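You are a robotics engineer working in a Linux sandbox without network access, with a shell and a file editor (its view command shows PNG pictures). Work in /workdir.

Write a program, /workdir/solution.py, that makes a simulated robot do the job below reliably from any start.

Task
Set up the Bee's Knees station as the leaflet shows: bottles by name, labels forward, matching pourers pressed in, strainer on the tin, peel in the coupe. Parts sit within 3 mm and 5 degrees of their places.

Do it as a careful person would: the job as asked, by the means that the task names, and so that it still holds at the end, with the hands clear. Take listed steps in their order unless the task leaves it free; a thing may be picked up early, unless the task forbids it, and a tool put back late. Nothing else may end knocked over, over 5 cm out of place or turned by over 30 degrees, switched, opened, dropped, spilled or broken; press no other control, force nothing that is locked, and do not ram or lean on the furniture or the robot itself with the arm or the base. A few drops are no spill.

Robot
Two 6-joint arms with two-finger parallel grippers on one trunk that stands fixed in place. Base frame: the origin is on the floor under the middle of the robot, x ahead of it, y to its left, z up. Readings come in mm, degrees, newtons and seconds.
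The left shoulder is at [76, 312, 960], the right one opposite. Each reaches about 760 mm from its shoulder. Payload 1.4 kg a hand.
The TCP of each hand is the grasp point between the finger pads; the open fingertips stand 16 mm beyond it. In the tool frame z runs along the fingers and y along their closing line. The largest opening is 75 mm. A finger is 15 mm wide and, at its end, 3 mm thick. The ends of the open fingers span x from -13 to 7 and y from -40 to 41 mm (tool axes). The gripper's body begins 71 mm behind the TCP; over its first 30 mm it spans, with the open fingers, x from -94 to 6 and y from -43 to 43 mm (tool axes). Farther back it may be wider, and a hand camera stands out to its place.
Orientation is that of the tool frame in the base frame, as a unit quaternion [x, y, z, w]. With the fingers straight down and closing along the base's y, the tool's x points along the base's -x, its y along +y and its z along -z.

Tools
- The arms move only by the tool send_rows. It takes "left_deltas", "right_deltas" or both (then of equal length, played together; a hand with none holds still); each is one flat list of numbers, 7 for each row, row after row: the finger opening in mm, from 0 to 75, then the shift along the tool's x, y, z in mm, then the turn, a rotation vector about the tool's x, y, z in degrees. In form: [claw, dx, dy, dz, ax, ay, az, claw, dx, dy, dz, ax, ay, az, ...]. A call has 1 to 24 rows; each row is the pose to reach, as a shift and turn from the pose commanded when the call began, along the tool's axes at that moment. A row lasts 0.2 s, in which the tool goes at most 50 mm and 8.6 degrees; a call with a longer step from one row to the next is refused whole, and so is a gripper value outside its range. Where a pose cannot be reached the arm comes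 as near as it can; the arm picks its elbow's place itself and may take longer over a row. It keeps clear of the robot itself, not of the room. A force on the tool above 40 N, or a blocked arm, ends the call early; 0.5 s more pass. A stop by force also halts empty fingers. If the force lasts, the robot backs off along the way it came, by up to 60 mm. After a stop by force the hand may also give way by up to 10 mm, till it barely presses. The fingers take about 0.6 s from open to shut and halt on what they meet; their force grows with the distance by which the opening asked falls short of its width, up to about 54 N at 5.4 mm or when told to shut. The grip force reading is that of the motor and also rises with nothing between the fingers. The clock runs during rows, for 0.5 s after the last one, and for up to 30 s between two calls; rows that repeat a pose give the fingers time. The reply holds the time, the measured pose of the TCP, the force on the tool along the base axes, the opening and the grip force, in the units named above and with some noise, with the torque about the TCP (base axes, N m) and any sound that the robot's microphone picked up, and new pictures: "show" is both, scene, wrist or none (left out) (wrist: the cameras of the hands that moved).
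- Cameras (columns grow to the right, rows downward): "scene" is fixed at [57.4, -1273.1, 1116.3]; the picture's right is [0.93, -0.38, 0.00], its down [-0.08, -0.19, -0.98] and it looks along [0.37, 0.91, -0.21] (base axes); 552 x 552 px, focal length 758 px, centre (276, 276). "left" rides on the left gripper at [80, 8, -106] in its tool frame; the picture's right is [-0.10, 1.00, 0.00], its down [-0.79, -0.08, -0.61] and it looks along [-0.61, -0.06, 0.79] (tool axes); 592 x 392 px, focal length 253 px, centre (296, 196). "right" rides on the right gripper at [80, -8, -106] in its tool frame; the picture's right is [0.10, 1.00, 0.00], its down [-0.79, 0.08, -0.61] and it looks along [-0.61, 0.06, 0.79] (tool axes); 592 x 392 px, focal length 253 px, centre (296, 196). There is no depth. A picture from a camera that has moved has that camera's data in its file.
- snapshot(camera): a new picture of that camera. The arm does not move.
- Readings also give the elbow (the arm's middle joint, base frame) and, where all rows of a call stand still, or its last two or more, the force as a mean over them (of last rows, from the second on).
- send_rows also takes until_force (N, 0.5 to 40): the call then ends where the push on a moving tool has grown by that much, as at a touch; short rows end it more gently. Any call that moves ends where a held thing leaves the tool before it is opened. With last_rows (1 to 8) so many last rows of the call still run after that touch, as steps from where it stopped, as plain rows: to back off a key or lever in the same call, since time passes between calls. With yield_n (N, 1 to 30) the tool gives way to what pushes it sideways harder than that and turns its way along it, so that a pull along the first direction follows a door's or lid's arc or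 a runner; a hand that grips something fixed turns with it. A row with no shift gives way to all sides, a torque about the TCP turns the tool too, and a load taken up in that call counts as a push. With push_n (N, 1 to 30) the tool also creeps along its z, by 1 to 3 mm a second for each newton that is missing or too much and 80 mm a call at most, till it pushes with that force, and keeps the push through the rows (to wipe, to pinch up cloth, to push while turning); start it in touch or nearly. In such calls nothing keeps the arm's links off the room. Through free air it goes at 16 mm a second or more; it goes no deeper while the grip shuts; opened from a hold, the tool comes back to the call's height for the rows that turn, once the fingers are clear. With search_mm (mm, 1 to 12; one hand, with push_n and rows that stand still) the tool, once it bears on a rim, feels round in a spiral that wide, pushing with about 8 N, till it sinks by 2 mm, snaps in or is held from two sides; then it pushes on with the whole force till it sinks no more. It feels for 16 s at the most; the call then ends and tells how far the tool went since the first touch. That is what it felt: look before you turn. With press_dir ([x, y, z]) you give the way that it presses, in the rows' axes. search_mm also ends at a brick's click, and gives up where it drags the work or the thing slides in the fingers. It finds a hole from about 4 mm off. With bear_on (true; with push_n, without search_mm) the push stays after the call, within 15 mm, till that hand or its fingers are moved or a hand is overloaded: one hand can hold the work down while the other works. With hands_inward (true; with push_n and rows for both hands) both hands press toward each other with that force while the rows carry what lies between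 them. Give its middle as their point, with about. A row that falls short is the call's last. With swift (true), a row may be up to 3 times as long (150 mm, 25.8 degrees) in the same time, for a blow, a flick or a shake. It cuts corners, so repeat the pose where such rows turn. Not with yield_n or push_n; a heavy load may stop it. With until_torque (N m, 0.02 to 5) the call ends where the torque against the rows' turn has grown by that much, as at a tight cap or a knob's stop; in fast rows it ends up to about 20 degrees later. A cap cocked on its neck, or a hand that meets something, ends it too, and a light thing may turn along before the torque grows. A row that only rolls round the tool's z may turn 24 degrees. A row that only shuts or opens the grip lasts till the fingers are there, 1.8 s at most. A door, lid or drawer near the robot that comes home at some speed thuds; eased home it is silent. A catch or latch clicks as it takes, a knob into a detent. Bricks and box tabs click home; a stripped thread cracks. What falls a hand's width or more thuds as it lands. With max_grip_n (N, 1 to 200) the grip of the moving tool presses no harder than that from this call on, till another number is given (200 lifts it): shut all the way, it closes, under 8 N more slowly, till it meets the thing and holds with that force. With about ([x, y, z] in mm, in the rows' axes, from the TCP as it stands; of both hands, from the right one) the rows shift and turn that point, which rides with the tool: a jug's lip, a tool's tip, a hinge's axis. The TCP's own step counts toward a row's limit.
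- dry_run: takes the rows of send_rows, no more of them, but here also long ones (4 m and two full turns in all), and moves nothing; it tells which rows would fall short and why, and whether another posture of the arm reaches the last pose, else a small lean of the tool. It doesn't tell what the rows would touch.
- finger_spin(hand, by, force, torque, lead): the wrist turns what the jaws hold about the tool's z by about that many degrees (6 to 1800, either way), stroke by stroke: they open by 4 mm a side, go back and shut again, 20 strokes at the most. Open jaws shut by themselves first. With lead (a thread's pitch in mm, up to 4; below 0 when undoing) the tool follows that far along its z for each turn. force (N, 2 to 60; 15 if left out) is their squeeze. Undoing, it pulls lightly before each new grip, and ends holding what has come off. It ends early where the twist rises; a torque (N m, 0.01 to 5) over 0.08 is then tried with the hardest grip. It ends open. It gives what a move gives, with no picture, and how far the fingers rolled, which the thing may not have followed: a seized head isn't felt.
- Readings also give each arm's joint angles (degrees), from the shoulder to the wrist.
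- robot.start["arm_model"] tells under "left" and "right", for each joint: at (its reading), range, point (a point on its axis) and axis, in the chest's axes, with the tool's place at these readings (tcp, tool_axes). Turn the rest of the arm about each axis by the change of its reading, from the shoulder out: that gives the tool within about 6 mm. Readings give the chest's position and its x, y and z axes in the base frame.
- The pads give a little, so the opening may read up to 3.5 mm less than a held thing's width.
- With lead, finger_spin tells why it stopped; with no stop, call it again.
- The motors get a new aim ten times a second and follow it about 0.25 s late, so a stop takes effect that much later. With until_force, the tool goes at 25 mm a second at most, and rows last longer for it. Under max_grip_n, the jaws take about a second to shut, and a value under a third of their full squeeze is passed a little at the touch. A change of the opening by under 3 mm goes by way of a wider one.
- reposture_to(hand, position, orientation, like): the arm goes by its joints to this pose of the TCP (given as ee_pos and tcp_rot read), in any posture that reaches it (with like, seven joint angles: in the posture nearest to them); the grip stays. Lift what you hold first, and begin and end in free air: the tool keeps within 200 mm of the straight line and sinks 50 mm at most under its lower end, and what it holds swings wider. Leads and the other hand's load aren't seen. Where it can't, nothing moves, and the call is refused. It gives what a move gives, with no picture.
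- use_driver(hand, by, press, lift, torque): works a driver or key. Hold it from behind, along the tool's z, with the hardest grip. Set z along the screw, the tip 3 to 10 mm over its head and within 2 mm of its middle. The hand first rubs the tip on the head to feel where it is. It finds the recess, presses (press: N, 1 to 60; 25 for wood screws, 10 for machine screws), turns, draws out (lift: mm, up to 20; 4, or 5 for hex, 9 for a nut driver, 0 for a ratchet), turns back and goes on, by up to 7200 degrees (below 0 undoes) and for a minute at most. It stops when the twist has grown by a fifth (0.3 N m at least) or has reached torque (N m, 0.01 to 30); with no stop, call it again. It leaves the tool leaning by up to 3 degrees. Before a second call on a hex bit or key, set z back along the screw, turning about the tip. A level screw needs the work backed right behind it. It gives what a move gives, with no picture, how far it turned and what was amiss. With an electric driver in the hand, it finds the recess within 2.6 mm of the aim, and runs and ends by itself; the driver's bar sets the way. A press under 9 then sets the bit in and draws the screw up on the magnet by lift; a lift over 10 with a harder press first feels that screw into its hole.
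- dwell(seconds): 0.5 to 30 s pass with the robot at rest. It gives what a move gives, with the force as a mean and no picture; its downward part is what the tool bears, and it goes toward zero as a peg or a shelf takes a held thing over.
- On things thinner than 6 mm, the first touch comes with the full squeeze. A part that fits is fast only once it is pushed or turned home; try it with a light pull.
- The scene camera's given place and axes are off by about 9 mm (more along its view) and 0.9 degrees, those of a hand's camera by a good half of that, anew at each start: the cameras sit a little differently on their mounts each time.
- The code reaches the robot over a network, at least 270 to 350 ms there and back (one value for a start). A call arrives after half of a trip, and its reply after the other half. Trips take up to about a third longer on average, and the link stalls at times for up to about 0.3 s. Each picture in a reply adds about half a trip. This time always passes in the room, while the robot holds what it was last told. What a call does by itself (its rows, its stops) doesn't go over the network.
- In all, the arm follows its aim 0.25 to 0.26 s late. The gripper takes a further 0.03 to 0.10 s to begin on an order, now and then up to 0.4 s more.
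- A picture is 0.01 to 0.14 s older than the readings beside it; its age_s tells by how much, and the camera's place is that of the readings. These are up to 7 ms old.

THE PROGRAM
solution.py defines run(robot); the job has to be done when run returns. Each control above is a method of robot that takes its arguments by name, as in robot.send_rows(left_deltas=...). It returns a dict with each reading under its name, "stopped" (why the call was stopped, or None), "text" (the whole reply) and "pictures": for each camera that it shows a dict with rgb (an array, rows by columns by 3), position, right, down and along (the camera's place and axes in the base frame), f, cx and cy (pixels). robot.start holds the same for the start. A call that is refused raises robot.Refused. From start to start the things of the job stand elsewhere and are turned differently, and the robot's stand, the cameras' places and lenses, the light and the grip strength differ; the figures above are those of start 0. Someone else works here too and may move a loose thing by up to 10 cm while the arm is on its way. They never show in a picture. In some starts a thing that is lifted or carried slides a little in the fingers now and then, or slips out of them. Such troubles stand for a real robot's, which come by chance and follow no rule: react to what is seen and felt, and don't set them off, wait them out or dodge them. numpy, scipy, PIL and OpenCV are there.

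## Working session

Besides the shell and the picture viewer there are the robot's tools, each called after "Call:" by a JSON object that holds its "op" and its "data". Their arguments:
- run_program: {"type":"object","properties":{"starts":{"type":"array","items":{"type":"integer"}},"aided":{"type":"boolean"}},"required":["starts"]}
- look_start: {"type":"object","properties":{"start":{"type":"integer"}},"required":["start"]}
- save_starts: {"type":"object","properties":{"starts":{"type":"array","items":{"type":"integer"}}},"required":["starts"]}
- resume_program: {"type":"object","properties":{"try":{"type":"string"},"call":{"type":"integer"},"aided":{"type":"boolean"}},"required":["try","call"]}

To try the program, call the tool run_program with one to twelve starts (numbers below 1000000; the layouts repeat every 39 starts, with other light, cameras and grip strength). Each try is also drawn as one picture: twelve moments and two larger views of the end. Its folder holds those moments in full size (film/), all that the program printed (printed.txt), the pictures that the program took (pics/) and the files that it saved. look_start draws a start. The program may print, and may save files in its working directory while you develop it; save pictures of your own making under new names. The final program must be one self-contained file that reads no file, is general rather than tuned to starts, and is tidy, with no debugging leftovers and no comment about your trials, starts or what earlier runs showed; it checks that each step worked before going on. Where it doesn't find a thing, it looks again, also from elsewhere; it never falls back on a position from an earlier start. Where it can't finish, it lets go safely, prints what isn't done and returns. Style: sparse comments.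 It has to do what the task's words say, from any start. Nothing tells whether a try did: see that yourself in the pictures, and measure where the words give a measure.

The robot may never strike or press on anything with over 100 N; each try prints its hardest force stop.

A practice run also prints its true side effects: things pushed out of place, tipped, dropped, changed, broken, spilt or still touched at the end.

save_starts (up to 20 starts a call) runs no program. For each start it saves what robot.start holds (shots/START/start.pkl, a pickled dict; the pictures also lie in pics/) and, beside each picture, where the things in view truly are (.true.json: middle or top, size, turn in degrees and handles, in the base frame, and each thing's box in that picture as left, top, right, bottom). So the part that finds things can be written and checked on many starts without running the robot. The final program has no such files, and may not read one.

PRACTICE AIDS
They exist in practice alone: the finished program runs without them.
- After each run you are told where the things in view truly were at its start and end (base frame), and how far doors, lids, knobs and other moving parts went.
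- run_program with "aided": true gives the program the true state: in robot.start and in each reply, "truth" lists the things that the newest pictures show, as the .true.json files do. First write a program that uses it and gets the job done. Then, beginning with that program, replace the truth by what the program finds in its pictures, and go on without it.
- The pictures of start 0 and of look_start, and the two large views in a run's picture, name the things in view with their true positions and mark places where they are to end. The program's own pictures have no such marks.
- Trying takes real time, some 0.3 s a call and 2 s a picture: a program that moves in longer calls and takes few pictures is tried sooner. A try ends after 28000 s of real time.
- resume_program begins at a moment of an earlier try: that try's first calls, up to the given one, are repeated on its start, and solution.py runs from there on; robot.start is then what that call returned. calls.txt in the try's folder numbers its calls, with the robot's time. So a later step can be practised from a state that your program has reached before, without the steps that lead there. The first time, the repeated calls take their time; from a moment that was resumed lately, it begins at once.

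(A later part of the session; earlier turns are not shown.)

```bash
cd /workdir; cat src/scene.py; cat src/arm.py
```

```text
from arm import *
# ---------------------------------------------------------------- planning

Move = namedtuple("Move", "thing arm grasp place cost")
FAR = 40.0
TURNS = pose(R=rot("z", np.arange(0, 360, 10)))


def backed(T, distance):
    """A grasp drawn back, half upward and half along the fingers."""
    return pose(distance * unit(UP - T[..., :3, 2])) @ T


def shortest_way(nodes, tips, free):
    """Leads from the first node to the second. Edges are tried as needed; those near a blocked one grow dearer."""
    along = tips - tips[:, None]
    length = norm(along) + 2 * distance.cdist(nodes[:, 3:], nodes[:, 3:])
    cost, good = length + 60, np.zeros(length.shape, bool)
    for _ in range(90):
        before = csgraph.dijkstra(np.where(good, length + 30, cost), indices=1, return_predecessors=True)[1]
        if before[0] < 0:
            break
        way = [0]
        while way[-1] != 1:
            i, j = way[-1], before[way[-1]]
            share = np.linspace(0, 1, int(length[i, j] / 14) + 3)
            blocked = [] if good[i, j] else share[~free(nodes[i] + np.outer(share, nodes[j] - nodes[i]))]
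            if len(blocked):
                spot = tips[i] + np.median(blocked) * along[i, j] - tips[:, None]
                foot = ((spot * along).sum(2) / (norm(along) ** 2 + 1)).clip(0, 1)[..., None] * along
                cost += 200 * np.exp(-(norm(spot - foot) / 45) ** 2)
                cost[i, j] = cost[j, i] = np.inf
                break
            good[i, j] = good[j, i] = True
            way.append(j)
        else:
            return way
    return None


class Scene:
    """The things on the table as far as they are known, and where the arms can go among them."""
    TRUNK, MAST = ((0, 0, 400), (160, 420, 460)), 45.0
    SPAN, WALL = 640.0, 110.0

    def __init__(self, arms, things):
        self.arms, self.things = arms, {thing.name: thing for thing in things}
        self.floor, self.front, self.outline = TABLE + Bottle.HEIGHT, 520.0, np.zeros((0, 2))
        self.hazards = {}

    def other(self, arm):
        return next(a for a in self.arms if a is not arm)

    def known(self, *but):
        return [t for t in self.things.values() if t.pose is not None and t not in but]

    def keep_off(self, thing):
        """Keeps the arms above all places that a thing may have got to."""
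        half = thing.shape.half
        self.hazards[thing] = thing.middle()[:2], 100 + half[:2].max(), TABLE + 2 * half[2] + 6

    def over_table(self, points):
        p = apply(inv(self.things["leaflet"].pose), points)
        return (np.abs(p[..., 0]) < self.SPAN - 110) & (p[..., 1] > -460)

    def gaps(self, points, radii, things, floor):
        gap = points[..., 2] - floor
        leaflet, flat = self.things["leaflet"].pose, points.reshape(-1, 3)
        if leaflet is None:
            gap = np.minimum(gap, self.front - points[..., 0])
        else:
            p = apply(inv(leaflet), points)
            gap = np.minimum(gap, np.minimum(self.WALL - p[..., 1], np.maximum(self.SPAN - np.abs(p[..., 0]), p[..., 2] - 180)))
        low, high = flat.min(0), flat.max(0)
        for thing in things:
            if box_gap(thing.middle(), (low + high) / 2, (high - low) / 2) < norm(thing.shape.half) + FAR + np.max(radii):
                gap = np.minimum(gap, thing.gap(points, FAR + radii))
        return np.minimum(gap - radii, FAR)

    def clearance(self, arm, q, tool, width, things, carrying=False):
        """The centres and radii of the arm's spheres and of its load's, and the room around each."""
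        points, radii = arm_spheres(arm.hand, q, tool, width)
        upper_arm = list(zip(np.moveaxis(points, -2, 0), radii))[-6:]
        points, radii = points[..., :-6, :], radii[:-6]
        outer = np.arange(len(radii)) < len(GRIPPER) + 5
        if carrying:
            skin = apply(tool @ arm.hold, arm.held.shape.skin())
            n = skin.shape[-2]
            points, radii, outer = np.concatenate([points, skin], -2), np.r_[radii, [2.0] * n], np.r_[outer, [True] * n]
        trunk = np.minimum(box_gap(points, *self.TRUNK), norm(points[..., :2]) - self.MAST)
        for centre, radius in upper_arm:
            trunk = np.minimum(trunk, norm(points - centre[..., None, :]) - radius)
        gap = np.minimum(self.gaps(points, radii, things, self.floor), np.where(outer, trunk - radii, FAR))
        for centre, radius, top in self.hazards.values():
            gap = np.minimum(gap, points[..., 2] - radii - top + 2 * np.maximum(norm(points[..., :2] - centre) - radius, 0))
        return points, radii, gap

    def room_to_move(self, arm, q, width):
        points, radii, gap = self.clearance(arm, q, arm.tool(q), width, self.known(arm.held), arm.held is not None)
        other = self.other(arm).spheres()[FINGERS:]
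        apart = distance.cdist(points.reshape(-1, 3), other[:, :3]) - other[:, 3]
        return points, np.minimum(gap, apart.min(1).reshape(gap.shape) - radii - 15)

    def route(self, arm, goal, tight):
        """Nodes of a free way to the joint angles goal, through narrow gaps only if it may be tight."""
        ends, width = np.array([arm.q, goal]), arm.width if arm.held else arm.claw
        end_points, end_gaps = self.room_to_move(arm, ends, width)
        low, high = np.minimum(LOW + 1, ends.min(0) - 0.1), np.maximum(HIGH - 1, ends.max(0) + 0.1)
        a, b = to_chart(ends)

        def free(u, margin):
            q = from_chart(u)
            points, gap = self.room_to_move(arm, q, width)
            needed = (end_gaps[:, None] - 2 + margin / 120 * norm(points - end_points[:, None])).min(0)
            return (gap >= np.minimum(needed, margin)).all(1) & ((q > low) & (q < high)).all(1)

        for margin, n in [(24, 0), (24, 30), (20, 80)] + [(14, 80), (9, 120)] * tight:
            wrist, m = 0 if arm.held else 15, 6 * n + 1
            T = links(arm.hand, from_chart(a + np.outer(RNG.uniform(-0.7, 1.7, m).clip(0, 1), b - a)))[-1]
            aside = RNG.normal((-40, 0, 130, 0, 0, 0), (70, 60, 70, wrist, wrist, 20), (m, 6)) * RNG.uniform(0.2, 1.4, (m, 1))
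            q, room = ik(arm.hand, nudge(T, aside))
            extra = np.vstack([arm.trail[:0 if arm.held else None], to_chart(np.vstack([q[room > 1], goal]))])
            nodes = np.vstack([a, b, extra[free(extra, margin)][:n]])
            way = shortest_way(nodes, links(arm.hand, from_chart(nodes))[-1][:, :3, 3], lambda u: free(u, margin))
            if way:
                note("  route", arm.hand, margin, len(way))
                return nodes[way]
        raise Trouble(f"the {arm.hand} arm has no free way")

    def vantage(self, arm, points, reach, dislike, ignore=(), worth=None):
        """Joint angles, best first, from which the hand's camera sees the points from about that far."""
        worth = np.full(len(points), 2.5 / len(points)) if worth is None else worth
        n, centre = 5000, worth @ points / worth.sum()
        heading = bearing(centre - shoulder(arm.hand)) + RNG.uniform(-110, 110, n)
        R = aim(heading, RNG.uniform(-30, 70, n), RNG.normal(0, 22, n))
        far = RNG.uniform(0, 1.0, n)
        ray = unit(np.c_[RNG.uniform(-0.65, 0.65, n), RNG.uniform(-0.55, -0.1, n), np.ones(n)])
        T = pose(centre, R) @ pose(-apply(arm.mount(), ray * reach * np.exp(far)[:, None]))
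        q, room = arm.solve(T, 1)
        q, cameras, far = q[room > 3], T[room > 3] @ arm.mount(), far[room > 3]
        x, y, z = np.moveaxis(apply(inv(cameras), points), -1, 0)
        framed = (np.abs(x) < 1.1 * z) & (y > -0.74 * z) & (y < np.minimum(np.abs(x) - 0.15 * z, 0.4 * z))
        cost = far + dislike(unit(cameras[:, :3, 3] - centre), q) + np.abs(q - arm.q).max(1) / 600 - framed @ worth
        order = np.argsort(cost)[:700]
        if len(order):
            order = order[self.room_to_move(arm, q[order], 0.0)[1].min(1) > 25][:60]
        if not len(order):
            raise Trouble(f"the {arm.hand} camera has no place to look from")
        things, spheres = self.known(*ignore), self.other(arm).spheres()
        for i in order:
            cost[i] += (framed[i] & ~in_sight(points, cameras[i, :3, 3], spheres, things)) @ worth
        return q[order[np.argsort(cost[order])]]

    def ease(self, arm, thing, grasps):
        """The costs of grasps, given in the base frame, for taking or leaving a thing; infinite where they do not fit."""
        (T, opening, width, _), things = grasps, self.known(thing)
        lowest = apply(T, GRIPPER[FINGERS::3, :3])[..., 2].min(1)
        cost = np.where((T[:, 2, 2] < 0.1) & (lowest > TABLE + 10) & (ik(arm.hand, T)[1] > -6), 0.0, np.inf)
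        # The fingers may come down to what is under them, but must keep off what is beside them.
        stages = [(raised(T, 3.5), gape) for gape in (opening, width, (opening + width) / 2)]
        stages += [(backed(T, share * thing.shape.approach), opening) for share in (1, 0.4, 0.17)]
        for poses, gape in stages + [(raised(T, thing.shape.lift), width)]:
            alive = np.flatnonzero(cost < np.inf)
            if len(alive):
                q, room = arm.solve(poses[alive], 1)
                fingers, rest = (g.min(1) for g in np.split(self.clearance(arm, q, poses[alive], gape[alive], things)[2], [FINGERS], 1))
                gap = np.minimum(fingers + 4.5, rest + 1.5).clip(0)
                dear = 1.5 * np.exp(-gap / 7) + (3.5 - fingers).clip(0) + 1.2 * np.exp(-room.clip(0) / 3.5)
                cost[alive] += np.where((room > 3) & (fingers > 0) & (rest > 6.5), dear, np.inf)
        return cost

    def grasp_costs(self, thing, grasps, places):
        """The cost of each arm's each grasp for the thing at each of some places."""
        every = select(grasps, np.tile(np.arange(len(grasps.cost)), len(places)))
        every = every._replace(pose=(places[:, None] @ grasps.pose).reshape(-1, 4, 4))
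        key = np.round(every.pose.reshape(-1, 16) @ np.sin(np.arange(1.0, 17) ** 2) + every.opening, 6)
        _, first, again = np.unique(key, return_index=True, return_inverse=True)
        costs = np.hstack([[self.ease(arm, thing, select(every, some)) for arm in self.arms]
                           for some in np.array_split(first, len(first) // 5000 + 1)])
        return np.hstack([row[again].reshape(len(places), -1) for row in costs])

    def free_spots(self, thing, radius):
        """Places on the table, among the things that stand on it, where a thing can be set down."""
        feet = np.vstack([apply(t.pose, t.shape.skin())[:, :2] for t in self.known()] + [self.outline])
        self.outline = cv2.convexHull(feet.astype(np.float32))[:, 0]
        low, high = self.outline.min(0), self.outline.max(0)
        spots = np.column_stack(grid(np.arange(low[0], high[0], 20), np.arange(low[1], high[1], 20), TABLE + 5))
        inside = np.array([cv2.pointPolygonTest(self.outline, (float(x), float(y)), True) for x, y, _ in spots])
        room = np.min([t.gap(spots, 0) for t in self.known(thing)], 0) - radius
        room = np.minimum(np.minimum(room, inside + 28 - radius), 60) - norm(spots[:, :2] - (400, 0)) / 40
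        kept = []
        for i in np.argsort(-room)[:(room > 10).sum()]:
            if all(norm(spots[i] - other) > 70 for other in kept):
                kept.append(spots[i])
        return [pose(spot - 5 * UP) for spot in kept[:30]]

    def fitting(self, thing, places, base=None):
        skin = apply(places, thing.shape.skin())
        return places[np.min([t.gap(skin, FAR).min(1) for t in self.known(thing, base)], 0) > 12]

    def stops(self, thing, seats=()):
        """Groups of poses, with a cost, at which a thing can wait for another grasp."""
        shape, holder, groups = thing.shape, self.things["holder"], []
        seats = [(T, None, 6.0 * isinstance(shape, Pourer)) for T in self.free_spots(thing, shape.half[1])] + list(seats)
        if isinstance(shape, Pourer):
            seats += [(holder.pose @ pose([0, y, Holder.SEAT]), holder, 0.0) for y in Holder.HOLES]
            if lean_of(thing.pose) > 20:
                level = rotvec(unit(np.cross(UP, thing.pose[:3, 2])) * (90 - lean_of(thing.pose))) @ thing.pose[:3, :3]
                lying = pose(shape.half[1] * UP, level) @ pose(-shape.half[2] * UP)
                groups = [(T @ TURNS[::2] @ lying, 0.0) for T in self.free_spots(thing, shape.half[2])[:6]]
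        groups += [(self.fitting(thing, T @ TURNS, base), cost) for T, base, cost in seats]
        return [(places, cost) for places, cost in groups if len(places)]

    def next_move(self, thing, goals):
        """The first of at most four moves that bring a thing to a goal; its cost is infinite if there are none."""
        grasps = thing.shape.grasps()
        start = self.grasp_costs(thing, grasps, thing.pose[None]).reshape(2, -1)
        useful = (grasps.cost < 3.5) | (start.min(0) < np.inf)
        grasps = select(grasps, useful)
        own = np.tile(grasps.cost, (2, 1))
        for arm, grasp in thing.shunned:
            own[self.arms.index(arm)] += 1.5 * np.exp(-(norm(offset(grasp.pose, grasps.pose)) / 35) ** 2)
        own = own.ravel()
        start = start[:, useful].ravel() + own
        places, table = goals, self.grasp_costs(thing, grasps, goals)
        stops = self.stops(thing) if start.min() < np.inf and (start + table).min() > 5 else []
        if stops:
            between, end = np.vstack([p for p, _ in stops]), table
            there = np.vstack([self.grasp_costs(thing, grasps, p) + cost / 2 for p, cost in stops])
            a, b, via = thing.pose[:3, 3], goals[0, :3, 3], between[:, :3, 3]
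            toll = 4 + (norm(via - a) + norm(via - b) - norm(a - b) + 0.3 * norm(via - b)) / 400
            for _ in range(3):
                table = np.vstack([end, there + ((there + own + table.min(0)).min(1) + toll)[:, None]])
            places = np.vstack([goals, between])
        total = start + table
        place, choice = np.unravel_index(total.argmin(), total.shape)
        note(" plan", thing.name, "cost", total[place, choice], start[choice], table[place, choice])
        side, index = divmod(choice, len(grasps.cost))
        return Move(thing, self.arms[side], select(grasps, index), places[place], total[place, choice])
from body import *
# ---------------------------------------------------------------- driving an arm

Shot = namedtuple("Shot", "hand q play load mount width spheres picture")


def to_chart(q):
    """Joint angles with the wrist's replaced by heading, bank and tilt: lines in these keep a load upright."""
    wrist = np.stack([q[..., 1:4].sum(-1) - 180, q[..., 4], q[..., 5]], -1)
    return np.concatenate([q[..., :3], Rot.from_euler("YXZ", wrist, True).as_euler("ZXY", True)], -1)


def from_chart(u):
    q = np.concatenate([u[..., :3], Rot.from_euler("ZXY", u[..., 3:], True).as_euler("YXZ", True)], -1)
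    q[..., 3] += 180 - q[..., 1] - q[..., 2]
    return q


class Arm:
    """Poses given to and taken from an arm are true ones; joint angles are as the motors read them."""
    STIFFNESS = np.array([80.0, 70.0, 95.0, 10.0, 10.0, 10.0]) * RAD
    MOST_LAG = np.array([1.0, 1.4, 1.2, 2.2, 1.2, 1.2])

    def __init__(self, robot, hand, calibration):
        self.robot, self.hand, self.calibration = robot, hand, calibration
        self.command = self.reading(robot.start)
        self.given_mount = inv(self.command) @ camera_pose(robot.start["pictures"][hand])
        self.q = ik(hand, self.command)[0]
        self.width, self.claw = robot.start[hand + "_grip_width"], 75.0
        self.lag, self.play, self.adrift, self.sounds = np.zeros(6), 0.0, False, ""
        self.held, self.hold, self.load = None, None, 0.0
        self.near, self.grasp, self.source = None, None, None
        self.target, self.trail = self.tool(), np.zeros((0, 6))

    def reading(self, reply):
        return pose(reply[self.hand + "_ee_pos"], Rot.from_quat(reply[self.hand + "_tcp_rot"]).as_matrix())

    def read(self, reply):
        q = ik(self.hand, self.reading(reply))[0]
        self.play = np.clip(self.play + (q[0] - self.q[0]) / 0.11, -1, 1)
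        self.sounds += reply.get("heard", "")
        self.q, self.width = q, reply[self.hand + "_grip_width"]
        self.carry()

    def carry(self):
        if self.held:
            self.held.pose = self.tool() @ self.hold

    def tool(self, q=None):
        return self.calibration.tool(self.hand, self.q if q is None else q, self.play, self.load)

    def mount(self):
        return self.given_mount @ self.calibration.mount(self.hand)

    def solve(self, T, passes=3):
        q, room = ik(self.hand, T)
        for _ in range(passes):
            q, room = ik(self.hand, links(self.hand, q)[-1] @ inv(self.tool(q)) @ T)
        return q, room

    def spheres(self):
        return np.column_stack(arm_spheres(self.hand, self.q, self.tool(), self.width))

    def give(self, q, point, force):
        """How far the joints must be told to go beyond q for a point of the tool to push with a force."""
        p = (links(self.hand, q + 0.01 * np.eye(7, 6, -1))[-1] @ np.append(point, 1.0))[:, :3]
        return (p[1:] - p[0]) @ force * 0.1 / RAD / self.STIFFNESS

    def braced(self, q):
        """The joint angles to ask for, so that the arm stands at q under its load."""
        return q + self.give(q, apply(self.hold, self.held.shape.middle), 9.81 * self.load * UP) if self.held else q

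    def send(self, path, wanted=None, **options):
        poses = links(self.hand, np.array(path))[-1]
        steps = inv(self.command) @ poses
        rows = np.c_[np.full(len(steps), self.claw), steps[:, :3, 3], logrot(steps[:, :3, :3])]
        try:
            reply = self.robot.send_rows(**{self.hand + "_deltas": rows.ravel().tolist()}, **options)
        except self.robot.Refused as refusal:
            raise Trouble(f"a move was refused: {refusal}") from None
        self.read(reply)
        self.command = poses[-1]
        fault = reply["stopped"] or next((key for key in reply if "out of reach" in key), None)
        thing = self.held
        if thing and self.width < 0.4 * self.grasp.width:
            self.held, self.load = None, 0.0
        elif wanted is not None and norm(offset(links(self.hand, wanted)[-1], self.reading(reply))[:3]) > 15 + 30 * self.load:
            fault = fault or "it is off its way"
        if fault:
            self.command, self.target, self.lag, self.adrift = self.reading(reply), self.tool(), np.zeros(6), True
        if thing is not self.held:
            raise Slip(f"the {thing.name} slipped out of the fingers")
        if fault:
            raise Trouble(f"the {self.hand} arm stopped: {fault}")

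    def travel(self, nodes):
        """Goes through free air, from node to node of a route."""
        if self.adrift:
            try:
                self.read(self.robot.reposture_to(hand=self.hand, position=self.command[:3, 3].tolist(),
                                                  orientation=Rot.from_matrix(self.command[:3, :3]).as_quat().tolist()))
                self.adrift = False
            except self.robot.Refused:
                pass
        (shift, turn), self.trail = (24.0, 6.0) if self.held else (38.0, 7.5), nodes[:-1]
        for a, b in zip(nodes, nodes[1:]):
            poses = links(self.hand, from_chart(np.linspace(a, b, 31)))[-1]
            steps = offset(poses[:-1], poses[1:])
            done = np.r_[0, np.maximum(norm(steps[:, :3]) / shift, norm(steps[:, 3:]) / turn).cumsum()]
            ends = np.linspace(0, done[-1], int(done[-1] / 20) + 2)
            for begin, end in zip(ends, ends[1:]):
                rows = np.arange(int(end - begin) + 4) + 1
                speed = np.minimum(np.minimum(rows, rows[::-1]) / 4, 1)
                share = np.interp(begin + (end - begin) * speed.cumsum() / speed.sum(), done, np.linspace(0, 1, 31))
                path = from_chart(a + np.outer(share, b - a))
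                self.send([self.braced(q) for q in path], path[-1])
        self.lag, self.target = np.zeros(6), self.tool(from_chart(nodes[-1]))

    def step(self, T, learn=(1, 1, 1, 1, 1, 1), point=(0, 0, 0), push=0.0):
        """Goes straight to T and learns how the soft joints lag; returns how far a point of the tool is from its aim."""
        (begin, end), room = self.solve(np.array([self.target, T]))
        if room[1] < -1:
            raise Trouble(f"the {self.hand} arm cannot reach")
        first, last = ik(self.hand, self.command)[0], self.braced(end) + self.lag + self.give(end, point, -push * UP)
        way = offset(self.command, links(self.hand, last)[-1])
        rows = int(max(norm(way[:3]) / 10, norm(way[3:]) / 3)) + 1
        share = np.arange(1, rows + 1)[:, None] / rows
        straight = self.solve(nudge(self.target, share * offset(self.target, T)))[0]
        self.send(straight + (1 - share) * (first - begin) + share * (last - end))
        self.target, tool = T, self.tool()
        miss = offset(tool @ pose(point), T @ pose(point))
        wanted = self.solve(nudge(tool @ pose(point), miss * learn) @ inv(pose(point)))[0]
        self.lag = np.clip(self.lag + 0.55 * (wanted - self.q), -self.MOST_LAG, self.MOST_LAG)
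        note("   step", T[:3, 3], "miss", miss, "lag", self.lag, "push", push, FORCE.get(self.hand))
        return miss

    def height_over(self, place):
        return (self.held.pose - place)[2, 3]

    def move_held(self, T, learn, push):
        return self.step(T @ inv(self.hold), learn, self.hold[:3, 3], push)

    def glide(self, T, within=0.7, point=(0, 0, 0)):
        for _ in range(7):
            miss = self.step(T, point=point)
            if norm(miss * (1, 1, 0.5, 0.7, 0.7, 0.4)) < within:
                return
        if norm(miss[:3]) > within + 3:
            raise Trouble(f"the {self.hand} hand is held up")

    def set_claw(self, opening, **options):
        self.claw = opening
        self.send([ik(self.hand, self.command)[0]] * 3, **options)

    def snapshot(self, other):
        reply = self.robot.dwell(seconds=0.5)
        self.read(reply)
        picture = self.robot.snapshot(camera=self.hand)["pictures"][self.hand]
        mount = inv(self.reading(reply)) @ camera_pose(picture)
        return Shot(self.hand, self.q, self.play, self.load, mount, self.width, other.spheres(), picture)
```

```bash
cd /workdir; cat tools/st.py; cat tools/vw.py; cat tools/ed.py; sed -n '/^class Fit/,$p' src/vision.py
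```

```text
import os,sys;os.environ["OPENBLAS_NUM_THREADS"]="1";sys.path.insert(0,'/workdir/tools')
from dbg import *
from station import *
import devnote
Grasp.__new__.__defaults__=(0.,)
def state(run,n):
    class U(pickle.Unpickler):
        def persistent_load(s,k): return None if k=='robot' else globals()[k]
    return U(open(f'/workdir/runs/{run}/state{n}.pkl','rb')).load()[0]
def verbose(): devnote.OUT[0]=sys.stdout
# vw.py run thing|- scale n...   (scale 0: crop round the thing)
import sys;sys.path.insert(0,'/workdir/tools')
from dbg import *
run,name,k=sys.argv[1],sys.argv[2],float(sys.argv[3]);V,calls=load_run(run);ims=[]
for a in sys.argv[4:]:
    n,*m=map(int,a.split(':'));v=[v for v in V if v.n>=n][0];e=[u for u in V if u.n>=(m or [n])[0]][0].est
    items=[(shape_of(t),e[t]) for w in name.split(',') for t in e if w in t]
    ims.append(draw(v,items,k=k,text=str(v.n)) if k else draw(v,items,box='auto',size=400,text=str(v.n)))
cv2.imwrite('/workdir/v/a.png',mont(ims,min(len(ims),2 if k>.8 else 3 if k else 4)))
class Ed:
    def __init__(s,m): s.f=m if '/' in m else f'/workdir/src/{m}.py';s.s=open(s.f).read()
    def __enter__(s): return s
    def __call__(s,a,b):
        assert s.s.count(a)==1,(s.s.count(a),a)
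        s.s=s.s.replace(a,b)
    def span(s,a,b,new):
        i=s.s.index(a);j=s.s.index(b,i+1) if b else len(s.s);s.s=s.s[:i]+new+s.s[j:]
    def __exit__(s,t,*a):
        if t is None: open(s.f,'w').write(s.s)
class Fit:
    """The pose of a shape that suits some views best, near a guess with a covariance."""

    def __init__(self, shape, guess, cov, views, things=(), rounds=3):
        self.pose, self.cov, self.seen, self.quality, self.evidence = guess, cov, 0.0, 0.0, 0.0
        root = np.linalg.cholesky(cov)
        for scale in (1.0, 0.3, 0.0)[:rounds]:
            traces = [Trace(view, shape, self.pose, cov * scale ** 2, things) for view in views]
            self.traces = [t for t in traces if len(t.weight) > 5]
            if not self.traces:
                self.seen = self.quality = self.evidence = 0.0
                return
            mean = offset(self.pose, guess)
            x = self.search(mean, root, scale) if scale else np.zeros(6)
            self.pose = nudge(self.pose, self.polish(x, mean, np.linalg.inv(cov)))

    def search(self, mean, root, scale):
        J = np.vstack([t.J for t in self.traces]) @ root
        power, axes = np.linalg.eigh(J.T @ J / len(J))
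        pixels, basis = np.sqrt(np.maximum(power, 1e-9)), root @ axes
        gain = min(1.0, 150 / sum(t.weight.sum() for t in self.traces))
        slack = [np.sqrt(((t.J @ t.cov) * t.J).sum(1).mean()) for t in self.traces]
        centre, best = np.linalg.solve(basis, mean), np.zeros((1, 6))
        blur, width = 0.6, np.full(6, scale)
        while np.prod(np.maximum(1.5 * scale * pixels / blur, 1)) > 1200:
            blur *= 1.2
        while True:
            z = best[RNG.integers(len(best), size=1200)] + RNG.normal(size=(1200, 6)) * width
            z = np.vstack([best, z])
            score = sum(t.agreement(z @ basis.T, max(blur, 0.7 * s)) for t, s in zip(self.traces, slack))
            best = z[np.argsort(0.5 * ((z - centre) ** 2).sum(1) - gain * score)[:20]]
            if blur < 0.55:
                return basis @ best[0]
            width, blur = np.minimum(width * 0.8, blur / pixels), max(blur * 0.65, 0.5)

    def polish(self, x, mean, prior):
        own = np.zeros((len(self.traces), 6))
        for sigma in (1.3, 1.0, 0.8, 0.6, 0.5, 0.5):
            parts, found = [], 0.0
            for t, e in zip(self.traces, own):
                at, trust = t.match(x + e, sigma)
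                found, t.trust = found + trust.sum(), trust
                trust = trust / sigma ** 2 / max(1.0, trust.sum() / 60)
                H = t.J.T @ (trust[:, None] * t.J)
                fade = np.linalg.inv(np.eye(6) + H @ t.cov)
                parts.append((fade @ H, fade @ t.J.T @ (trust * at)))
            self.cov = np.linalg.inv(prior + sum(H for H, _ in parts))
            x = self.cov @ (prior @ mean + sum(b for _, b in parts))
            own = [t.cov @ (b - H @ x) for t, (H, b) in zip(self.traces, parts)]
        self.cov = (self.cov + self.cov.T) / 2
        self.seen = sum(t.weight.sum() for t in self.traces)
        self.quality = found / self.seen
        self.evidence = sum(t.agreement(x + e, 0.6) for t, e in zip(self.traces, own))
        return x

    def completeness(self):
        """The share of edges that was found in the worse half, upper or lower, of the shape."""
        if not self.traces:
            return 0.0
        z, weight, trust = np.vstack([np.c_[t.rows[:, 2], t.weight, t.trust] for t in self.traces]).T
        return min(trust[half].sum() / weight[half].sum() for half in np.array_split(np.argsort(z), 2))


def best_fit(*terms):
    """The search is random, so a fit is tried more than once."""
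    return max((Fit(*terms) for _ in range(3)), key=lambda fit: fit.evidence)
```

```bash
cd /workdir; cat src/watch.py; sed -n '1,/^class Fit/p' src/vision.py; cat tools/dbg.py
```

```text
from scene import *
# ---------------------------------------------------------------- looking


class Watch(Scene):
    """Takes pictures with the hand cameras and places them by the board."""

    def __init__(self, robot, things):
        self.calibration = Calibration()
        super().__init__([Arm(robot, hand, self.calibration) for hand in SIDE], things)
        self.board = self.things["board"]

    def go(self, arm, choices):
        """Takes an arm to the first of some postures that it can get to."""
        for attempt in range(5):
            try:
                return arm.travel(self.route(arm, choices[0], attempt > 2 or len(choices) == 1))
            except Slip:
                raise
            except Trouble as trouble:
                note("  barred", trouble, choices[0])
                choices = [q for q in choices if np.abs(q - choices[0]).max() > 25] or choices
        raise Trouble(f"the {arm.hand} arm has no free way")

    def park(self, arm):
        q = np.array([50 * SIDE[arm.hand], -12, 88, 75, 0, 0])
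        if np.abs(arm.q - q).max() > 3:
            self.go(arm, [q])

    def make_way(self, arm):
        """Parks the other arm if it can be done, and first this one if that is what bars it."""
        with contextlib.suppress(Trouble):
            return self.park(self.other(arm))
        if not arm.held and not arm.near:
            self.park(arm)
            self.park(self.other(arm))

    def develop(self, arm, shot):
        """Makes a view of a picture, and gives with it the terms of the calibration."""
        T, H, S = self.calibration.camera(shot)
        finger = FINGER_HULL + (0, shot.width / 2, 0)
        own = [apply(inv(arm.mount()), hull) for hull in (finger, finger * (1, -1, 1), PALM_HULL)]
        return View(shot.picture, T, np.zeros((6, 6)), own, shot.spheres), H, S

    def on_board(self, thing):
        return (np.abs(apply(inv(self.board.pose), thing.pose[:3, 3])) < self.board.shape.half)[:2].all()

    def follow_board(self):
        for thing in self.known(self.board, *(arm.held for arm in self.arms)):
            if self.on_board(thing):
                thing.pose = self.calibration.board() @ inv(self.board.pose) @ thing.pose
        self.board.pose = self.calibration.board()

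    def clearness(self, arm, shot):
        view, _, S = self.develop(arm, shot)
        return best_fit(self.board.shape, self.board.pose, S, [view], self.known(self.board)).quality

    def register(self, arm, shot):
        """Places a picture by the board, where that is in it, and learns the arm's errors from it."""
        view, H, S = self.develop(arm, shot)
        fit = best_fit(self.board.shape, self.board.pose, S, [view], self.known(self.board))
        miss = offset(self.board.pose, fit.pose)
        view.on_board = fit.seen > 40 and fit.quality > 0.35 and miss @ np.linalg.solve(S, miss) < 36
        note("  look", arm.hand, "board", fit.seen, fit.quality, np.sqrt(miss @ np.linalg.solve(S, miss)), miss)
        if view.on_board:
            self.calibration.learn(H, S, fit.pose, fit.cov)
            self.follow_board()
            view.pose, S = self.board.pose @ inv(fit.pose) @ view.pose, fit.cov
        L = lever(view.pose[:3, 3] - self.board.pose[:3, 3])
        view.cov = L @ S @ L.T
        self.audit(view)
        return view

    def audit(self, view):
        """Casts doubt on the things that a view does not show where they should be."""
        shifts = RNG.normal(size=(150, 6)) * (2, 2, 1.5, 0, 0, 0)
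        for thing in self.known(self.things["leaflet"], *(arm.held for arm in self.arms)):
            skin, others = apply(thing.pose, thing.shape.skin()[::2]), self.known(thing)
            if norm(thing.middle() - view.pose[:3, 3]) > 420 or view.shows(skin, others).mean() < 0.6:
                continue
            trace = Trace(view, thing.shape, thing.pose, spread(2, 2, 2, 0, 0, 0), others)
            if len(trace.weight) > 20:
                score = trace.agreement(shifts, 1.0).max() / trace.weight.sum()
                thing.doubt = max(thing.doubt + (0.2 - score) / 0.08, min(thing.doubt, 0.0))
                note("  doubt", thing.name, score, thing.doubt) if score < 0.2 else 0
                if thing.doubt > 1 and not self.on_board(thing):
                    self.keep_off(thing)

    def pin(self, view, thing):
        """Corrects the place of a view by a thing in it."""
        L = lever(thing.pose[:3, 3] - view.pose[:3, 3])
        S, view.cov = L @ view.cov @ L.T + spread(0.5, 0.5, 0.5, 0.1, 0.1, 0.1), np.zeros((6, 6))
        fit = Fit(thing.shape, thing.pose, S, [view], self.known(thing))
        note("  pin", thing.name, fit.seen, fit.quality, offset(thing.pose, fit.pose))
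        if fit.quality > 0.2:
            view.pose, S = thing.pose @ inv(fit.pose) @ view.pose, fit.cov
        L = lever(view.pose[:3, 3] - thing.pose[:3, 3])
        view.cov = L @ S @ L.T

    def look(self, arm):
        return self.register(arm, arm.snapshot(self.other(arm)))

    def look_at(self, arm, *wish, **details):
        arm.claw = 0.0
        self.go(arm, self.vantage(arm, *wish, **details))
        return arm.snapshot(self.other(arm))

    def find_board(self, arm):
        guesses = np.column_stack(grid(np.arange(250, 640, 55), np.arange(-275, 280, 55), TABLE))
        guesses = guesses[np.argsort(norm(guesses - (430, 0, TABLE)))]
        for x, y, tilt in ((360, 110, 10), (380, 20, 25), (290, 170, 4)):
            arm.claw = 0.0
            self.go(arm, [arm.solve(pose([x, y * SIDE[arm.hand], 1020], aim(-10 * SIDE[arm.hand], tilt)))[0]])
            shot = arm.snapshot(self.other(arm))
            view = self.develop(arm, shot)[0]
            for guess in pose(guesses, rot("z", -90)):
                fit = Fit(self.board.shape, guess, spread(20, 20, 12, 2.5, 2.5, 7), [view], self.known(self.board))
                if fit.seen > 90 and fit.quality > 0.45:
                    self.calibration.move_board(fit.pose)
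                    self.calibration.learn(*self.calibration.camera(shot)[1:], fit.pose, fit.cov + spread(5, 5, 5, 1, 1, 1))
                    self.follow_board()
                    self.front = self.board.pose[0, 3] + 200
                    return
        raise Trouble("the board is not to be seen")

    def find_fingers(self, arm, pictures):
        """Learns the camera's mount from the outline of the shut fingers."""
        part = self.calibration.part[arm.hand]
        T, H = inv(arm.mount()), np.zeros((6, len(self.calibration.x)))
        H[:, part.start:part.start + 6] = -lever(T[:3, 3])
        S = H @ self.calibration.P @ H.T + spread(0.2, 0.2, 0.2, 0.2, 0.2, 0.2)
        fit = Fit(ShutFingers(), T, S, [View(p, np.eye(4), np.zeros((6, 6)), [], np.zeros((0, 4))) for p in pictures])
        note("  fingers", fit.quality, offset(T, fit.pose))
        if fit.quality > 0.3:
            self.calibration.learn(H, S, nudge(self.calibration.board(), offset(T, fit.pose)), fit.cov)

    def calibrate(self):
        """Looks at the board with each wrist turned in many ways."""
        corners, shots = np.column_stack(grid((-110, 0, 110), (-70, 0, 70), Board.TOP)), {}
        for arm in self.arms:
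            self.make_way(arm)
            if self.board.pose is None:
                self.find_board(arm)
            shots[arm], taken, postures, blank = [], [], [arm.q], (self.calibration.x, self.calibration.P)

            def dislike(toward, q):
                return 2 * np.maximum(0.7 - toward[:, 2], 0) - distance.cdist(q, postures).min(1) / 70

            while len(shots[arm]) < 7:
                if len(taken) > 15:
                    raise Trouble(f"the {arm.hand} arm could not be calibrated")
                shot = self.look_at(arm, apply(self.board.pose, corners), 260, dislike, [self.board])
                postures.append(arm.q)
                # Learning anew, from the clearest picture on, keeps a wrong early fit from taking hold.
                self.calibration.x, self.calibration.P = blank
                self.follow_board()
                taken = sorted(taken + [(-self.clearness(arm, shot), len(taken), shot)])
                shots[arm] = [shot for *_, shot in taken if self.register(arm, shot).on_board]
        # A second pass starts from errors that are nearly right, where the filter's linear terms hold.
        self.calibration.forget()
        for arm in self.arms:
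            self.find_fingers(arm, [shot.picture for shot in shots[arm]])
            for shot in shots[arm]:
                self.register(arm, shot)
        self.calibration.anchor()
        self.board.doubt = 0.0
        return [self.register(arm, shot) for arm in self.arms for shot in shots[arm]]

    def scan(self, arm, cells, count):
        """Views that between them show each of some points from several sides."""
        self.make_way(arm)
        views, need = [], np.ones(len(cells))
        for _ in range(count):
            used = unit(np.array([view.pose[:3, 3] for view in views] + [(0, 0, 0)]) - need @ cells / need.sum())

            def dislike(toward, q):
                return -3 * np.minimum(toward[:, 2], 0.8) - distance.cdist(toward, used).min(1).clip(0, 0.5)

            views.append(self.register(arm, self.look_at(arm, cells, 230, dislike, worth=4 * need / need.sum())))
            need[views[-1].shows(cells, self.known()) & (norm(cells - views[-1].pose[:3, 3]) < 500)] *= 0.5
        return views
from shapes import *
# ---------------------------------------------------------------- fitting shapes to pictures


def lever(d):
    """Carries a nudge over to a point that lies d away."""
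    L = np.eye(6)
    L[:3, 3:] = np.cross(np.eye(3), d).T * RAD
    return L


def sample(image, uv):
    uv = np.clip(uv, -9999, 9999).astype(np.float32)
    return cv2.remap(image, uv[..., 0], uv[..., 1], cv2.INTER_LINEAR, borderMode=cv2.BORDER_REPLICATE)


class Thing:
    def __init__(self, name, shape, T=None):
        self.name, self.shape, self.pose = name, shape, T
        self.doubt, self.shunned, self.fast = 0.0, [], False

    def middle(self):
        return apply(self.pose, self.shape.middle)

    def gap(self, points, within):
        """Distance of points from the thing; exact only where it is less than within."""
        p = apply(inv(self.pose), points)
        gap = box_gap(p, self.shape.middle, self.shape.half)
        near = gap < within
        if near.any():
            gap[near] = np.maximum(gap[near], self.shape.gap(p[near]))
        return gap

    def hides(self, points, eye):
        back = inv(self.pose)
        p = apply(back, points)
        ray = apply(back, eye) - p
        length = norm(ray)
        ray = ray / length[:, None] + 1e-9
        ends = (np.array(self.shape.bounds)[:, None] - p) / ray
        first, last = np.maximum(ends.min(0).max(1), 3.0), np.minimum(ends.max(0).min(1), length)
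        hit = last > first
        if hit.any():
            t = np.linspace(first[hit], last[hit], 24)
            gap = self.shape.gap(p[hit] + t[..., None] * ray[hit])
            hit[hit] = (gap < np.minimum(t[1] - t[0], 2.0) / 2).any(0)
        return hit


def in_sight(points, eye, spheres, things):
    ray, centres = points - eye, spheres[:, :3] - eye
    length, ray = norm(ray)[:, None], unit(ray)

    def passes(centres, radii):
        along = ray @ centres.T
        t = np.clip(along, 0, length)
        return (centres ** 2).sum(1) - 2 * t * along + t * t > radii ** 2

    seen = passes(centres, spheres[:, 3] + 2.5).all(1)
    for thing in things:
        near = seen & ~passes(thing.middle()[None] - eye, norm(thing.shape.half))[:, 0]
        if near.any():
            seen[near] = ~thing.hides(points[near], eye)
    return seen


class View:
    """A picture, the camera's pose and its covariance, and the parts of the robot that block the sight."""

    def __init__(self, picture, T, cov, own, spheres):
        self.rgb, self.pose, self.cov, self.spheres = picture["rgb"], T, cov, spheres
        self.f, self.centre = picture["f"], np.array([picture["cx"], picture["cy"]]) - 0.5
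        self.open = np.zeros(self.rgb.shape[:2], np.uint8)
        self.open[3:-3, 3:-3] = 1
        for corners in own:
            cv2.fillConvexPoly(self.open, cv2.convexHull(np.int32(self.pixels(corners) + 0.5)), 0)
        self.open = cv2.erode(self.open, np.ones((5, 5), np.uint8))
        self.image = cv2.GaussianBlur(self.rgb.astype(np.float32), (0, 0), 0.6)

    def pixels(self, local):
        return local[..., :2] / np.maximum(local[..., 2:], 1e-3) * self.f + self.centre

    def project(self, points):
        return self.pixels(apply(inv(self.pose), points))

    def shows(self, points, things=()):
        seen = sample(self.open, self.project(points)[None])[0] > 0
        if seen.any():
            seen[seen] = in_sight(points[seen], self.pose[:3, 3], self.spheres, things)
        return seen

    def colours(self, points):
        return sample(self.image, self.project(points)[None])[0]

    def from_above(self, image, corner, step, size, z):
        """An image of this view laid on a level plane, with rows along x and columns along y."""
        K = np.array([[self.f, 0, self.centre[0]], [0, self.f, self.centre[1]], [0, 0, 1]])
        H = K @ inv(self.pose)[:3] @ [[0, step, corner[0]], [step, 0, corner[1]], [0, 0, z], [0, 0, 1]]
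        return cv2.warpPerspective(image, H, (size[1], size[0]), flags=cv2.INTER_LINEAR | cv2.WARP_INVERSE_MAP)


class Trace:
    """How much a picture looks like an edge, at half-pixel steps across each edge point of a shape."""

    def __init__(self, view, shape, T, cov, things, reach=None):
        self.view = view
        rows = shape.edges(apply(inv(T), view.pose[:3, 3]))
        rows = rows[view.shows(apply(T, rows[:, :3]), things)]
        P, m, contrast = apply(T, rows[:, :3]), rows[:, 3:6] @ T[:3, :3].T, rows[:, 6:9]
        self.rows, self.weight = rows, rows[:, 9]
        if not len(rows):
            return
        local, n = apply(inv(view.pose), P), (m @ view.pose[:3, :3])[:, :2]
        self.J = np.c_[m, np.cross(P - T[:3, 3], m) * RAD] * (view.f / local[:, 2] / norm(n))[:, None]
        L, depth = lever(T[:3, 3] - view.pose[:3, 3]), np.r_[P.mean(0) - view.pose[:3, 3], 0, 0, 0] * shape.size_error
        self.cov = L @ view.cov @ L.T + np.outer(depth, depth) + 1e-6 * np.eye(6)
        sigma = np.sqrt(((self.J @ (cov + self.cov)) * self.J).sum(1))
        self.reach = reach or int(min(2.5 * np.percentile(sigma, 90) + 5, 60))
        self.steps = np.arange(-self.reach, self.reach + 0.1, 0.5)
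        self.uv, self.n = view.pixels(local), unit(n)
        wide = np.arange(-self.reach - 0.5, self.reach + 0.6, 0.5)
        at, side = self.uv[:, None] + wide[:, None] * self.n[:, None], self.n[:, None, ::-1] * (1.4, -1.4)
        before, middle, after = (sample(view.image, at + k * side) for k in (-1, 0, 1))
        colour = (before + middle + after) / 3
        change, skew = colour[:, 2:] - colour[:, :-2], norm(after - before)[:, 1:-1] / 4.8
        signed = np.maximum((change * unit(contrast)[:, None]).sum(2), 0)
        self.strength = np.where(contrast.any(1)[:, None], signed, norm(change)) / 1.73
        floor = 2.0 + 0.02 * colour[:, 1:-1].mean(2)
        self.edge = self.strength ** 2 / (self.strength ** 2 + floor ** 2 + 6 * skew ** 2)

    def agreement(self, nudges, blur):
        """Evidence for each nudge of the shape, over what the clutter round it gives."""
        near = ndimage.gaussian_filter1d(ndimage.maximum_filter1d(self.edge, 2 * int(blur) + 1), 1.5 * blur)
        near = near - 0.7 * ndimage.uniform_filter1d(near, 2 * int(5 * blur + 6) + 1)
        near[:, [0, -1]] = 0
        index = np.clip(2 * (nudges @ self.J.T + self.reach) + 0.5, 0, len(self.steps) - 1).astype(int)
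        return near[np.arange(len(near)), index] @ self.weight

    def match(self, x, sigma):
        """The edges nearest to the nudged shape, and how far each is trusted."""
        a, b, c = self.strength[:, :-2], self.strength[:, 1:-1], self.strength[:, 2:]
        at = self.steps[1:-1] + np.clip(0.25 * (a - c) / np.minimum(a - 2 * b + c, -1e-6), -0.25, 0.25)
        trust = ((b >= a) & (b > c)) * self.edge[:, 1:-1] / (1 + ((at - (self.J @ x)[:, None]) / sigma) ** 2 / 3) ** 2
        best = np.arange(len(at)), (trust * np.sqrt(b)).argmax(1)
        return at[best], trust[best] * self.weight


class Fit:
import sys,pickle,time
sys.path.insert(0,'/workdir/src');sys.path.insert(0,'/workdir/tools')
from body import *
from mont import mont
np.set_printoptions(suppress=True,linewidth=200,precision=2)
def meas(r,h): return pose(r[h+'_ee_pos'],Rot.from_quat(r[h+'_tcp_rot']).as_matrix())
def draw(view,items,k=1,box=None,size=None,gam=.75,flip=True,things=(),mask=False,text=None):
    "items: (shape,T)"
    if box=='auto':
        s,T=items[0];uv=view.project(apply(T,np.stack(grid(*zip(*s.bounds)),1)));c=(uv.min(0)+uv.max(0))/2;h=min((uv.max(0)-uv.min(0)).max()/2+3,260)
        box=(c[0]-h,c[1]-h);k=size/2/h;W=H=size
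    else: box=(0,0);W,H=int(592*k),int(392*k)
    M=np.array([[k,0,-k*box[0]],[0,k,-k*box[1]]],float)
    if flip: M=-M+[[0,0,W-1],[0,0,H-1]]
    src=(255*(view.rgb[:,:,::-1]/255.)**gam).astype(np.uint8)
    if mask: src[...,2][view.open==0]|=64
    im=cv2.warpAffine(src,M,(W,H),flags=cv2.INTER_CUBIC)
    for s,T in items:
        t=Trace(view,s,T,np.zeros((6,6)),[o for o in things if o.shape is not s],4)
        if not len(t.weight): continue
        at,tr=t.match(np.zeros(6),.5)
        for u,w in zip(t.uv,tr/t.weight):
            p=np.int32(np.round(M@np.r_[u,1]))
            cv2.rectangle(im,tuple(p),tuple(p+(k>1.6)),(0,255,0) if w>.3 else (0,0,255),-1)
    if text: cv2.putText(im,text,(3,12),0,.4,(255,0,255),1)
    return im
def own_hulls(mount,w):
    f=FINGER_HULL+(0,w/2,0)
    return [apply(inv(mount),h) for h in (f,f*(1,-1,1),PALM_HULL)]
NOS=np.zeros((0,4))
NAMES={'station board':'board','gin service bottle':'gin bottle','lemon service bottle':'lemon bottle','honey service bottle':'honey bottle','gold shaking tin':'tin','gold strainer':'strainer','gold jigger':'jigger','service coupe':'coupe','lemon peel curl':'peel','green pourer':'green pourer','yellow pourer':'yellow pourer','orange pourer':'orange pourer','pourer holder':'holder','peel dish':'dish','station leaflet':'leaflet'}
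def shape_of(n):
    if 'bottle' in n:
        b=Bottle(*dict(gin=((-0.35,0.14),(-0.03,-0.05)),lemon=((0.11,0.9),(-0.05,0.2)),honey=((0.41,0.25),(0.13,0.07)))[n.split()[0]]);b.faces[0]=5;return b
    if 'pourer' in n: return Pourer(*dict(green=(158,.4),yellow=(50,.7),orange=(16,.6))[n.split()[0]])
    return globals()[n.split()[-1].capitalize()]()
def true_pose(t):
    n=NAMES.get(t['name'],'leaflet');R=rot('z',t['yaw'])
    off={'pourer':(-1,0,41.5),'strainer':(37.5,0,6),'peel':(0,0,8)}.get(n.split()[-1],(0,0,t['size'][2]/2))
    return pose(t['centre']-R@off,R)
def load_views(run):
    V,tr=pickle.load(open(f'v/views_{run}.pkl','rb'))
    for v in V: v.image=cv2.GaussianBlur(v.rgb.astype(np.float32),(0,0),.6)
    th={}
    for t in tr:
        n=NAMES.get(t['name']) or ('leaflet' if 'leaflet' in t['name'] and abs(t['centre'][1])<300 else None)
        if n: th[n]=Thing(n,shape_of(n),true_pose(t))
    return V,th

def one_view(run,d):
    v=View.__new__(View);v.__dict__.update(d);v.rgb=cv2.imread(f'/workdir/runs/{run}/view{d["n"]}.png')[:,:,::-1].copy()
    v.open=np.unpackbits(d['open']).reshape(392,592);v.image=cv2.GaussianBlur(v.rgb.astype(np.float32),(0,0),.6)
    if 'f' not in d:
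        import glob,json
        j=json.load(open(sorted(f for f in glob.glob(f'/workdir/runs/{run}/pics/*_{v.hand}.json'))[0]));j=j.get('camera',j)
        v.f,v.centre=j['f'],np.array([j['cx'],j['cy']])-.5
    return v
def load_run(run,a=0,b=1e9):
    "views and true things of a dev run"
    D,calls=pickle.load(open(f'/workdir/runs/{run}/log.pkl','rb'))
    return [one_view(run,d) for d in sorted(D,key=lambda d:d['n']) if a<=d['n']<=b],calls
def true_things(truth):
    return {NAMES[k]:Thing(NAMES[k],shape_of(NAMES[k]),true_pose(t)) for k,t in truth.items() if k in NAMES}
```

```bash
cd /workdir; cp -r src /tmp/src_bak5; grep -n "^def \|^class " src/geo.py; sed -n '/^class Thing/,/^class [A-SU-Z]/p' src/*.py | head -40; python tools/vw.py 035_start16 - 0.7 785 788 791 794 797 800; cp v/a.png v/b.png;  python tools/vw.py 035_start19 - 0.7 1311 1314 1317 1320 1323 1326
```

```text
22:class Trouble(Exception):
26:class Slip(Trouble):
32:def rot(axis, deg):
41:def rotvec(v):
45:def logrot(R):
49:def pose(p=(0.0, 0.0, 0.0), R=np.eye(3)):
56:def inv(T):
61:def apply(T, pts):
66:def nudge(T, x):
71:def offset(A, B):
77:def raised(T, dz):
81:def norm(v):
85:def unit(v):
89:def wrap(deg, period=360.0):
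93:def bearing(v):
97:def yaw_of(T):
101:def lean_of(T):
105:def aim(yaw, tilt=0.0, bank=0.0):
110:def grid(*axes):
114:def spread(*sigmas):
131:def shoulder(hand):
135:def links(hand, q):
144:def ik(hand, T):
163:def gravity_torque(hand, q, load):
class Thing:
    def __init__(self, name, shape, T=None):
        self.name, self.shape, self.pose = name, shape, T
        self.doubt, self.shunned, self.fast = 0.0, [], False

    def middle(self):
        return apply(self.pose, self.shape.middle)

    def gap(self, points, within):
        """Distance of points from the thing; exact only where it is less than within."""
        p = apply(inv(self.pose), points)
        gap = box_gap(p, self.shape.middle, self.shape.half)
        near = gap < within
        if near.any():
            gap[near] = np.maximum(gap[near], self.shape.gap(p[near]))
        return gap

    def hides(self, points, eye):
        back = inv(self.pose)
        p = apply(back, points)
        ray = apply(back, eye) - p
        length = norm(ray)
        ray = ray / length[:, None] + 1e-9
        ends = (np.array(self.shape.bounds)[:, None] - p) / ray
        first, last = np.maximum(ends.min(0).max(1), 3.0), np.minimum(ends.max(0).min(1), length)
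        hit = last > first
        if hit.any():
            t = np.linspace(first[hit], last[hit], 24)
            gap = self.shape.gap(p[hit] + t[..., None] * ray[hit])
            hit[hit] = (gap < np.minimum(t[1] - t[0], 2.0) / 2).any(0)
        return hit


def in_sight(points, eye, spheres, things):
    ray, centres = points - eye, spheres[:, :3] - eye
    length, ray = norm(ray)[:, None], unit(ray)

    def passes(centres, radii):
        along = ray @ centres.T
        t = np.clip(along, 0, length)bash:  9993 Killed                     python tools/vw.py 035_start19 - 0.7 1311 1314 1317 1320 1323 1326
```

View /workdir/v/b.png

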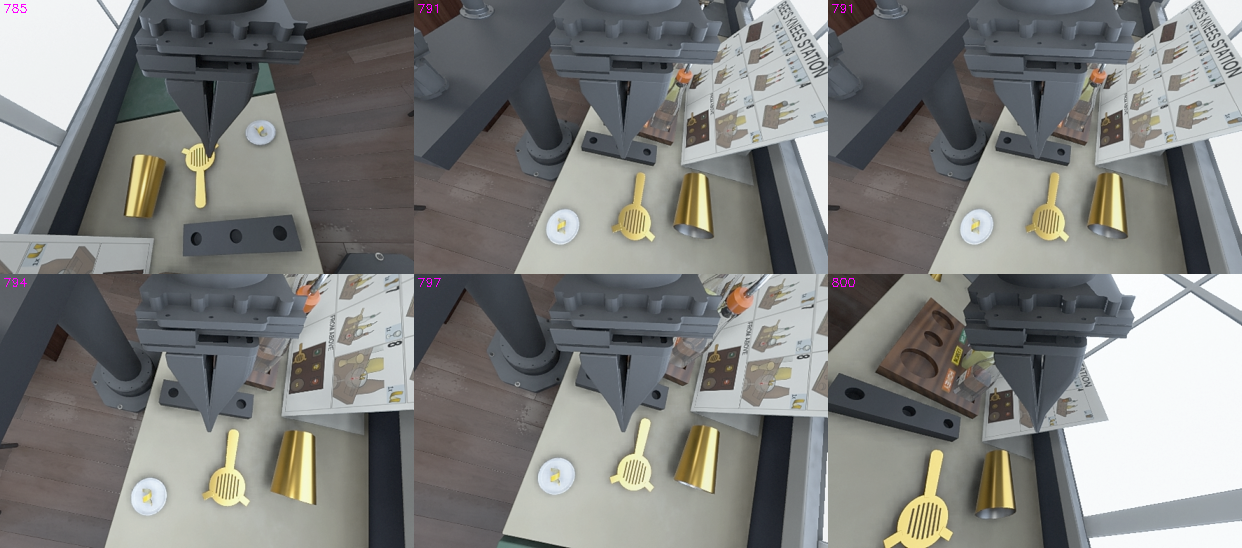

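```bash
cd /workdir; sed -i 's/V,calls=load_run(run);ims=\[\]/ns=[int(x) for a in sys.argv[4:] for x in a.split(":")];V,calls=load_run(run,min(ns)-1,max(ns)+12);ims=[]/' tools/vw.py; python tools/vw.py 035_start19 - 0.7 1311 1314 1317 1320 1323 1326; sed -n 1,130p src/geo.py
```

```text
"""Sets up the Bee's Knees station in the leaflet's order. Lengths are in mm, angles in degrees."""
import contextlib
import itertools
from collections import namedtuple

import cv2
import numpy as np
from scipy import ndimage
from scipy.optimize import linear_sum_assignment
from scipy.sparse import csgraph
from scipy.spatial import distance
from scipy.spatial.transform import Rotation as Rot

RNG = np.random.default_rng(0)
RAD = np.pi / 180
UP = np.array([0.0, 0.0, 1.0])
DOWN = np.diag([-1.0, 1.0, -1.0])
TABLE = 740.0
from devnote import *


class Trouble(Exception):
    """A step did not work out."""


class Slip(Trouble):
    """A thing has left the fingers."""


# ---------------------------------------------------------------- poses

def rot(axis, deg):
    a = np.asarray(deg, float) * RAD
    i, j, k = {"x": (1, 2, 0), "y": (2, 0, 1), "z": (0, 1, 2)}[axis]
    R = np.zeros(a.shape + (3, 3))
    R[..., i, i] = R[..., j, j] = np.cos(a)
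    R[..., j, i], R[..., i, j], R[..., k, k] = np.sin(a), -np.sin(a), 1.0
    return R


def rotvec(v):
    return Rot.from_rotvec(v, degrees=True).as_matrix()


def logrot(R):
    return Rot.from_matrix(R).as_rotvec(degrees=True)


def pose(p=(0.0, 0.0, 0.0), R=np.eye(3)):
    p = np.asarray(p, float)
    T = np.zeros(np.broadcast_shapes(p.shape[:-1], R.shape[:-2]) + (4, 4))
    T[..., :3, :3], T[..., :3, 3], T[..., 3, 3] = R, p, 1.0
    return T


def inv(T):
    R = np.swapaxes(T[..., :3, :3], -1, -2)
    return pose(-(R @ T[..., :3, 3:])[..., 0], R)


def apply(T, pts):
    pts = np.asarray(pts, float)
    return pts @ np.swapaxes(T[..., :3, :3], -1, -2) + (T[:3, 3] if T.ndim == 2 else T[..., None, :3, 3])


def nudge(T, x):
    """Shifts a pose and turns it about its own origin, both along the base axes."""
    return pose(T[..., :3, 3] + x[..., :3], rotvec(x[..., 3:]) @ T[..., :3, :3])


def offset(A, B):
    """The nudge that leads from A to B."""
    return np.concatenate([B[..., :3, 3] - A[..., :3, 3],
                           logrot(B[..., :3, :3] @ np.swapaxes(A[..., :3, :3], -1, -2))], -1)


def raised(T, dz):
    return pose([0, 0, dz]) @ T


def norm(v):
    return np.sqrt(np.einsum("...i,...i", v, v))


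def unit(v):
    return v / np.maximum(norm(v), 1e-9)[..., None]


def wrap(deg, period=360.0):
    return (deg + period / 2) % period - period / 2


def bearing(v):
    return np.arctan2(v[..., 1], v[..., 0]) / RAD


def yaw_of(T):
    return bearing(T[..., :3, 0])


def lean_of(T):
    return np.arccos(np.clip(T[..., 2, 2], -1, 1)) / RAD


def aim(yaw, tilt=0.0, bank=0.0):
    """Fingers down, then raised by tilt toward the heading yaw and banked to its left."""
    return rot("z", yaw) @ rot("x", bank) @ rot("y", -np.asarray(tilt)) @ DOWN


def grid(*axes):
    return [a.ravel() for a in np.meshgrid(*axes, indexing="ij")]


def spread(*sigmas):
    return np.diag(np.square(sigmas) + 1e-6)


# ---------------------------------------------------------------- kinematics

SIDE = {"left": 1.0, "right": -1.0}
UPPER, FORE, FORE_BEND = 264.0, np.hypot(245.0, 60.0), np.arctan2(60.0, 245.0)
LOW = np.array([-148.0, -88.0, 22.0, -88.0, -88.0, -118.0])
HIGH = np.array([148.0, 118.0, 162.0, 88.0, 88.0, 118.0])
CHAIN = (((0, 0, 0), "z", 0), ((20, 0, 0), "y", 0), ((0, 0, 264), "y", 90),
         ((245, 0, 60), "y", 90), ((0, 0, -74), "x", 0), ((0, 0, -35.3), "z", 0))
FLANGE = pose([-44, 0, -131], DOWN)
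MASSES = ((1, 1.5, (0, 0, 132)), (2, 1.0, (122, 0, 50)), (3, 0.45, (20, 0, -50)),
          (4, 0.35, (0, 0, 0)), (5, 0.7, (-10, 0, -30)))
```

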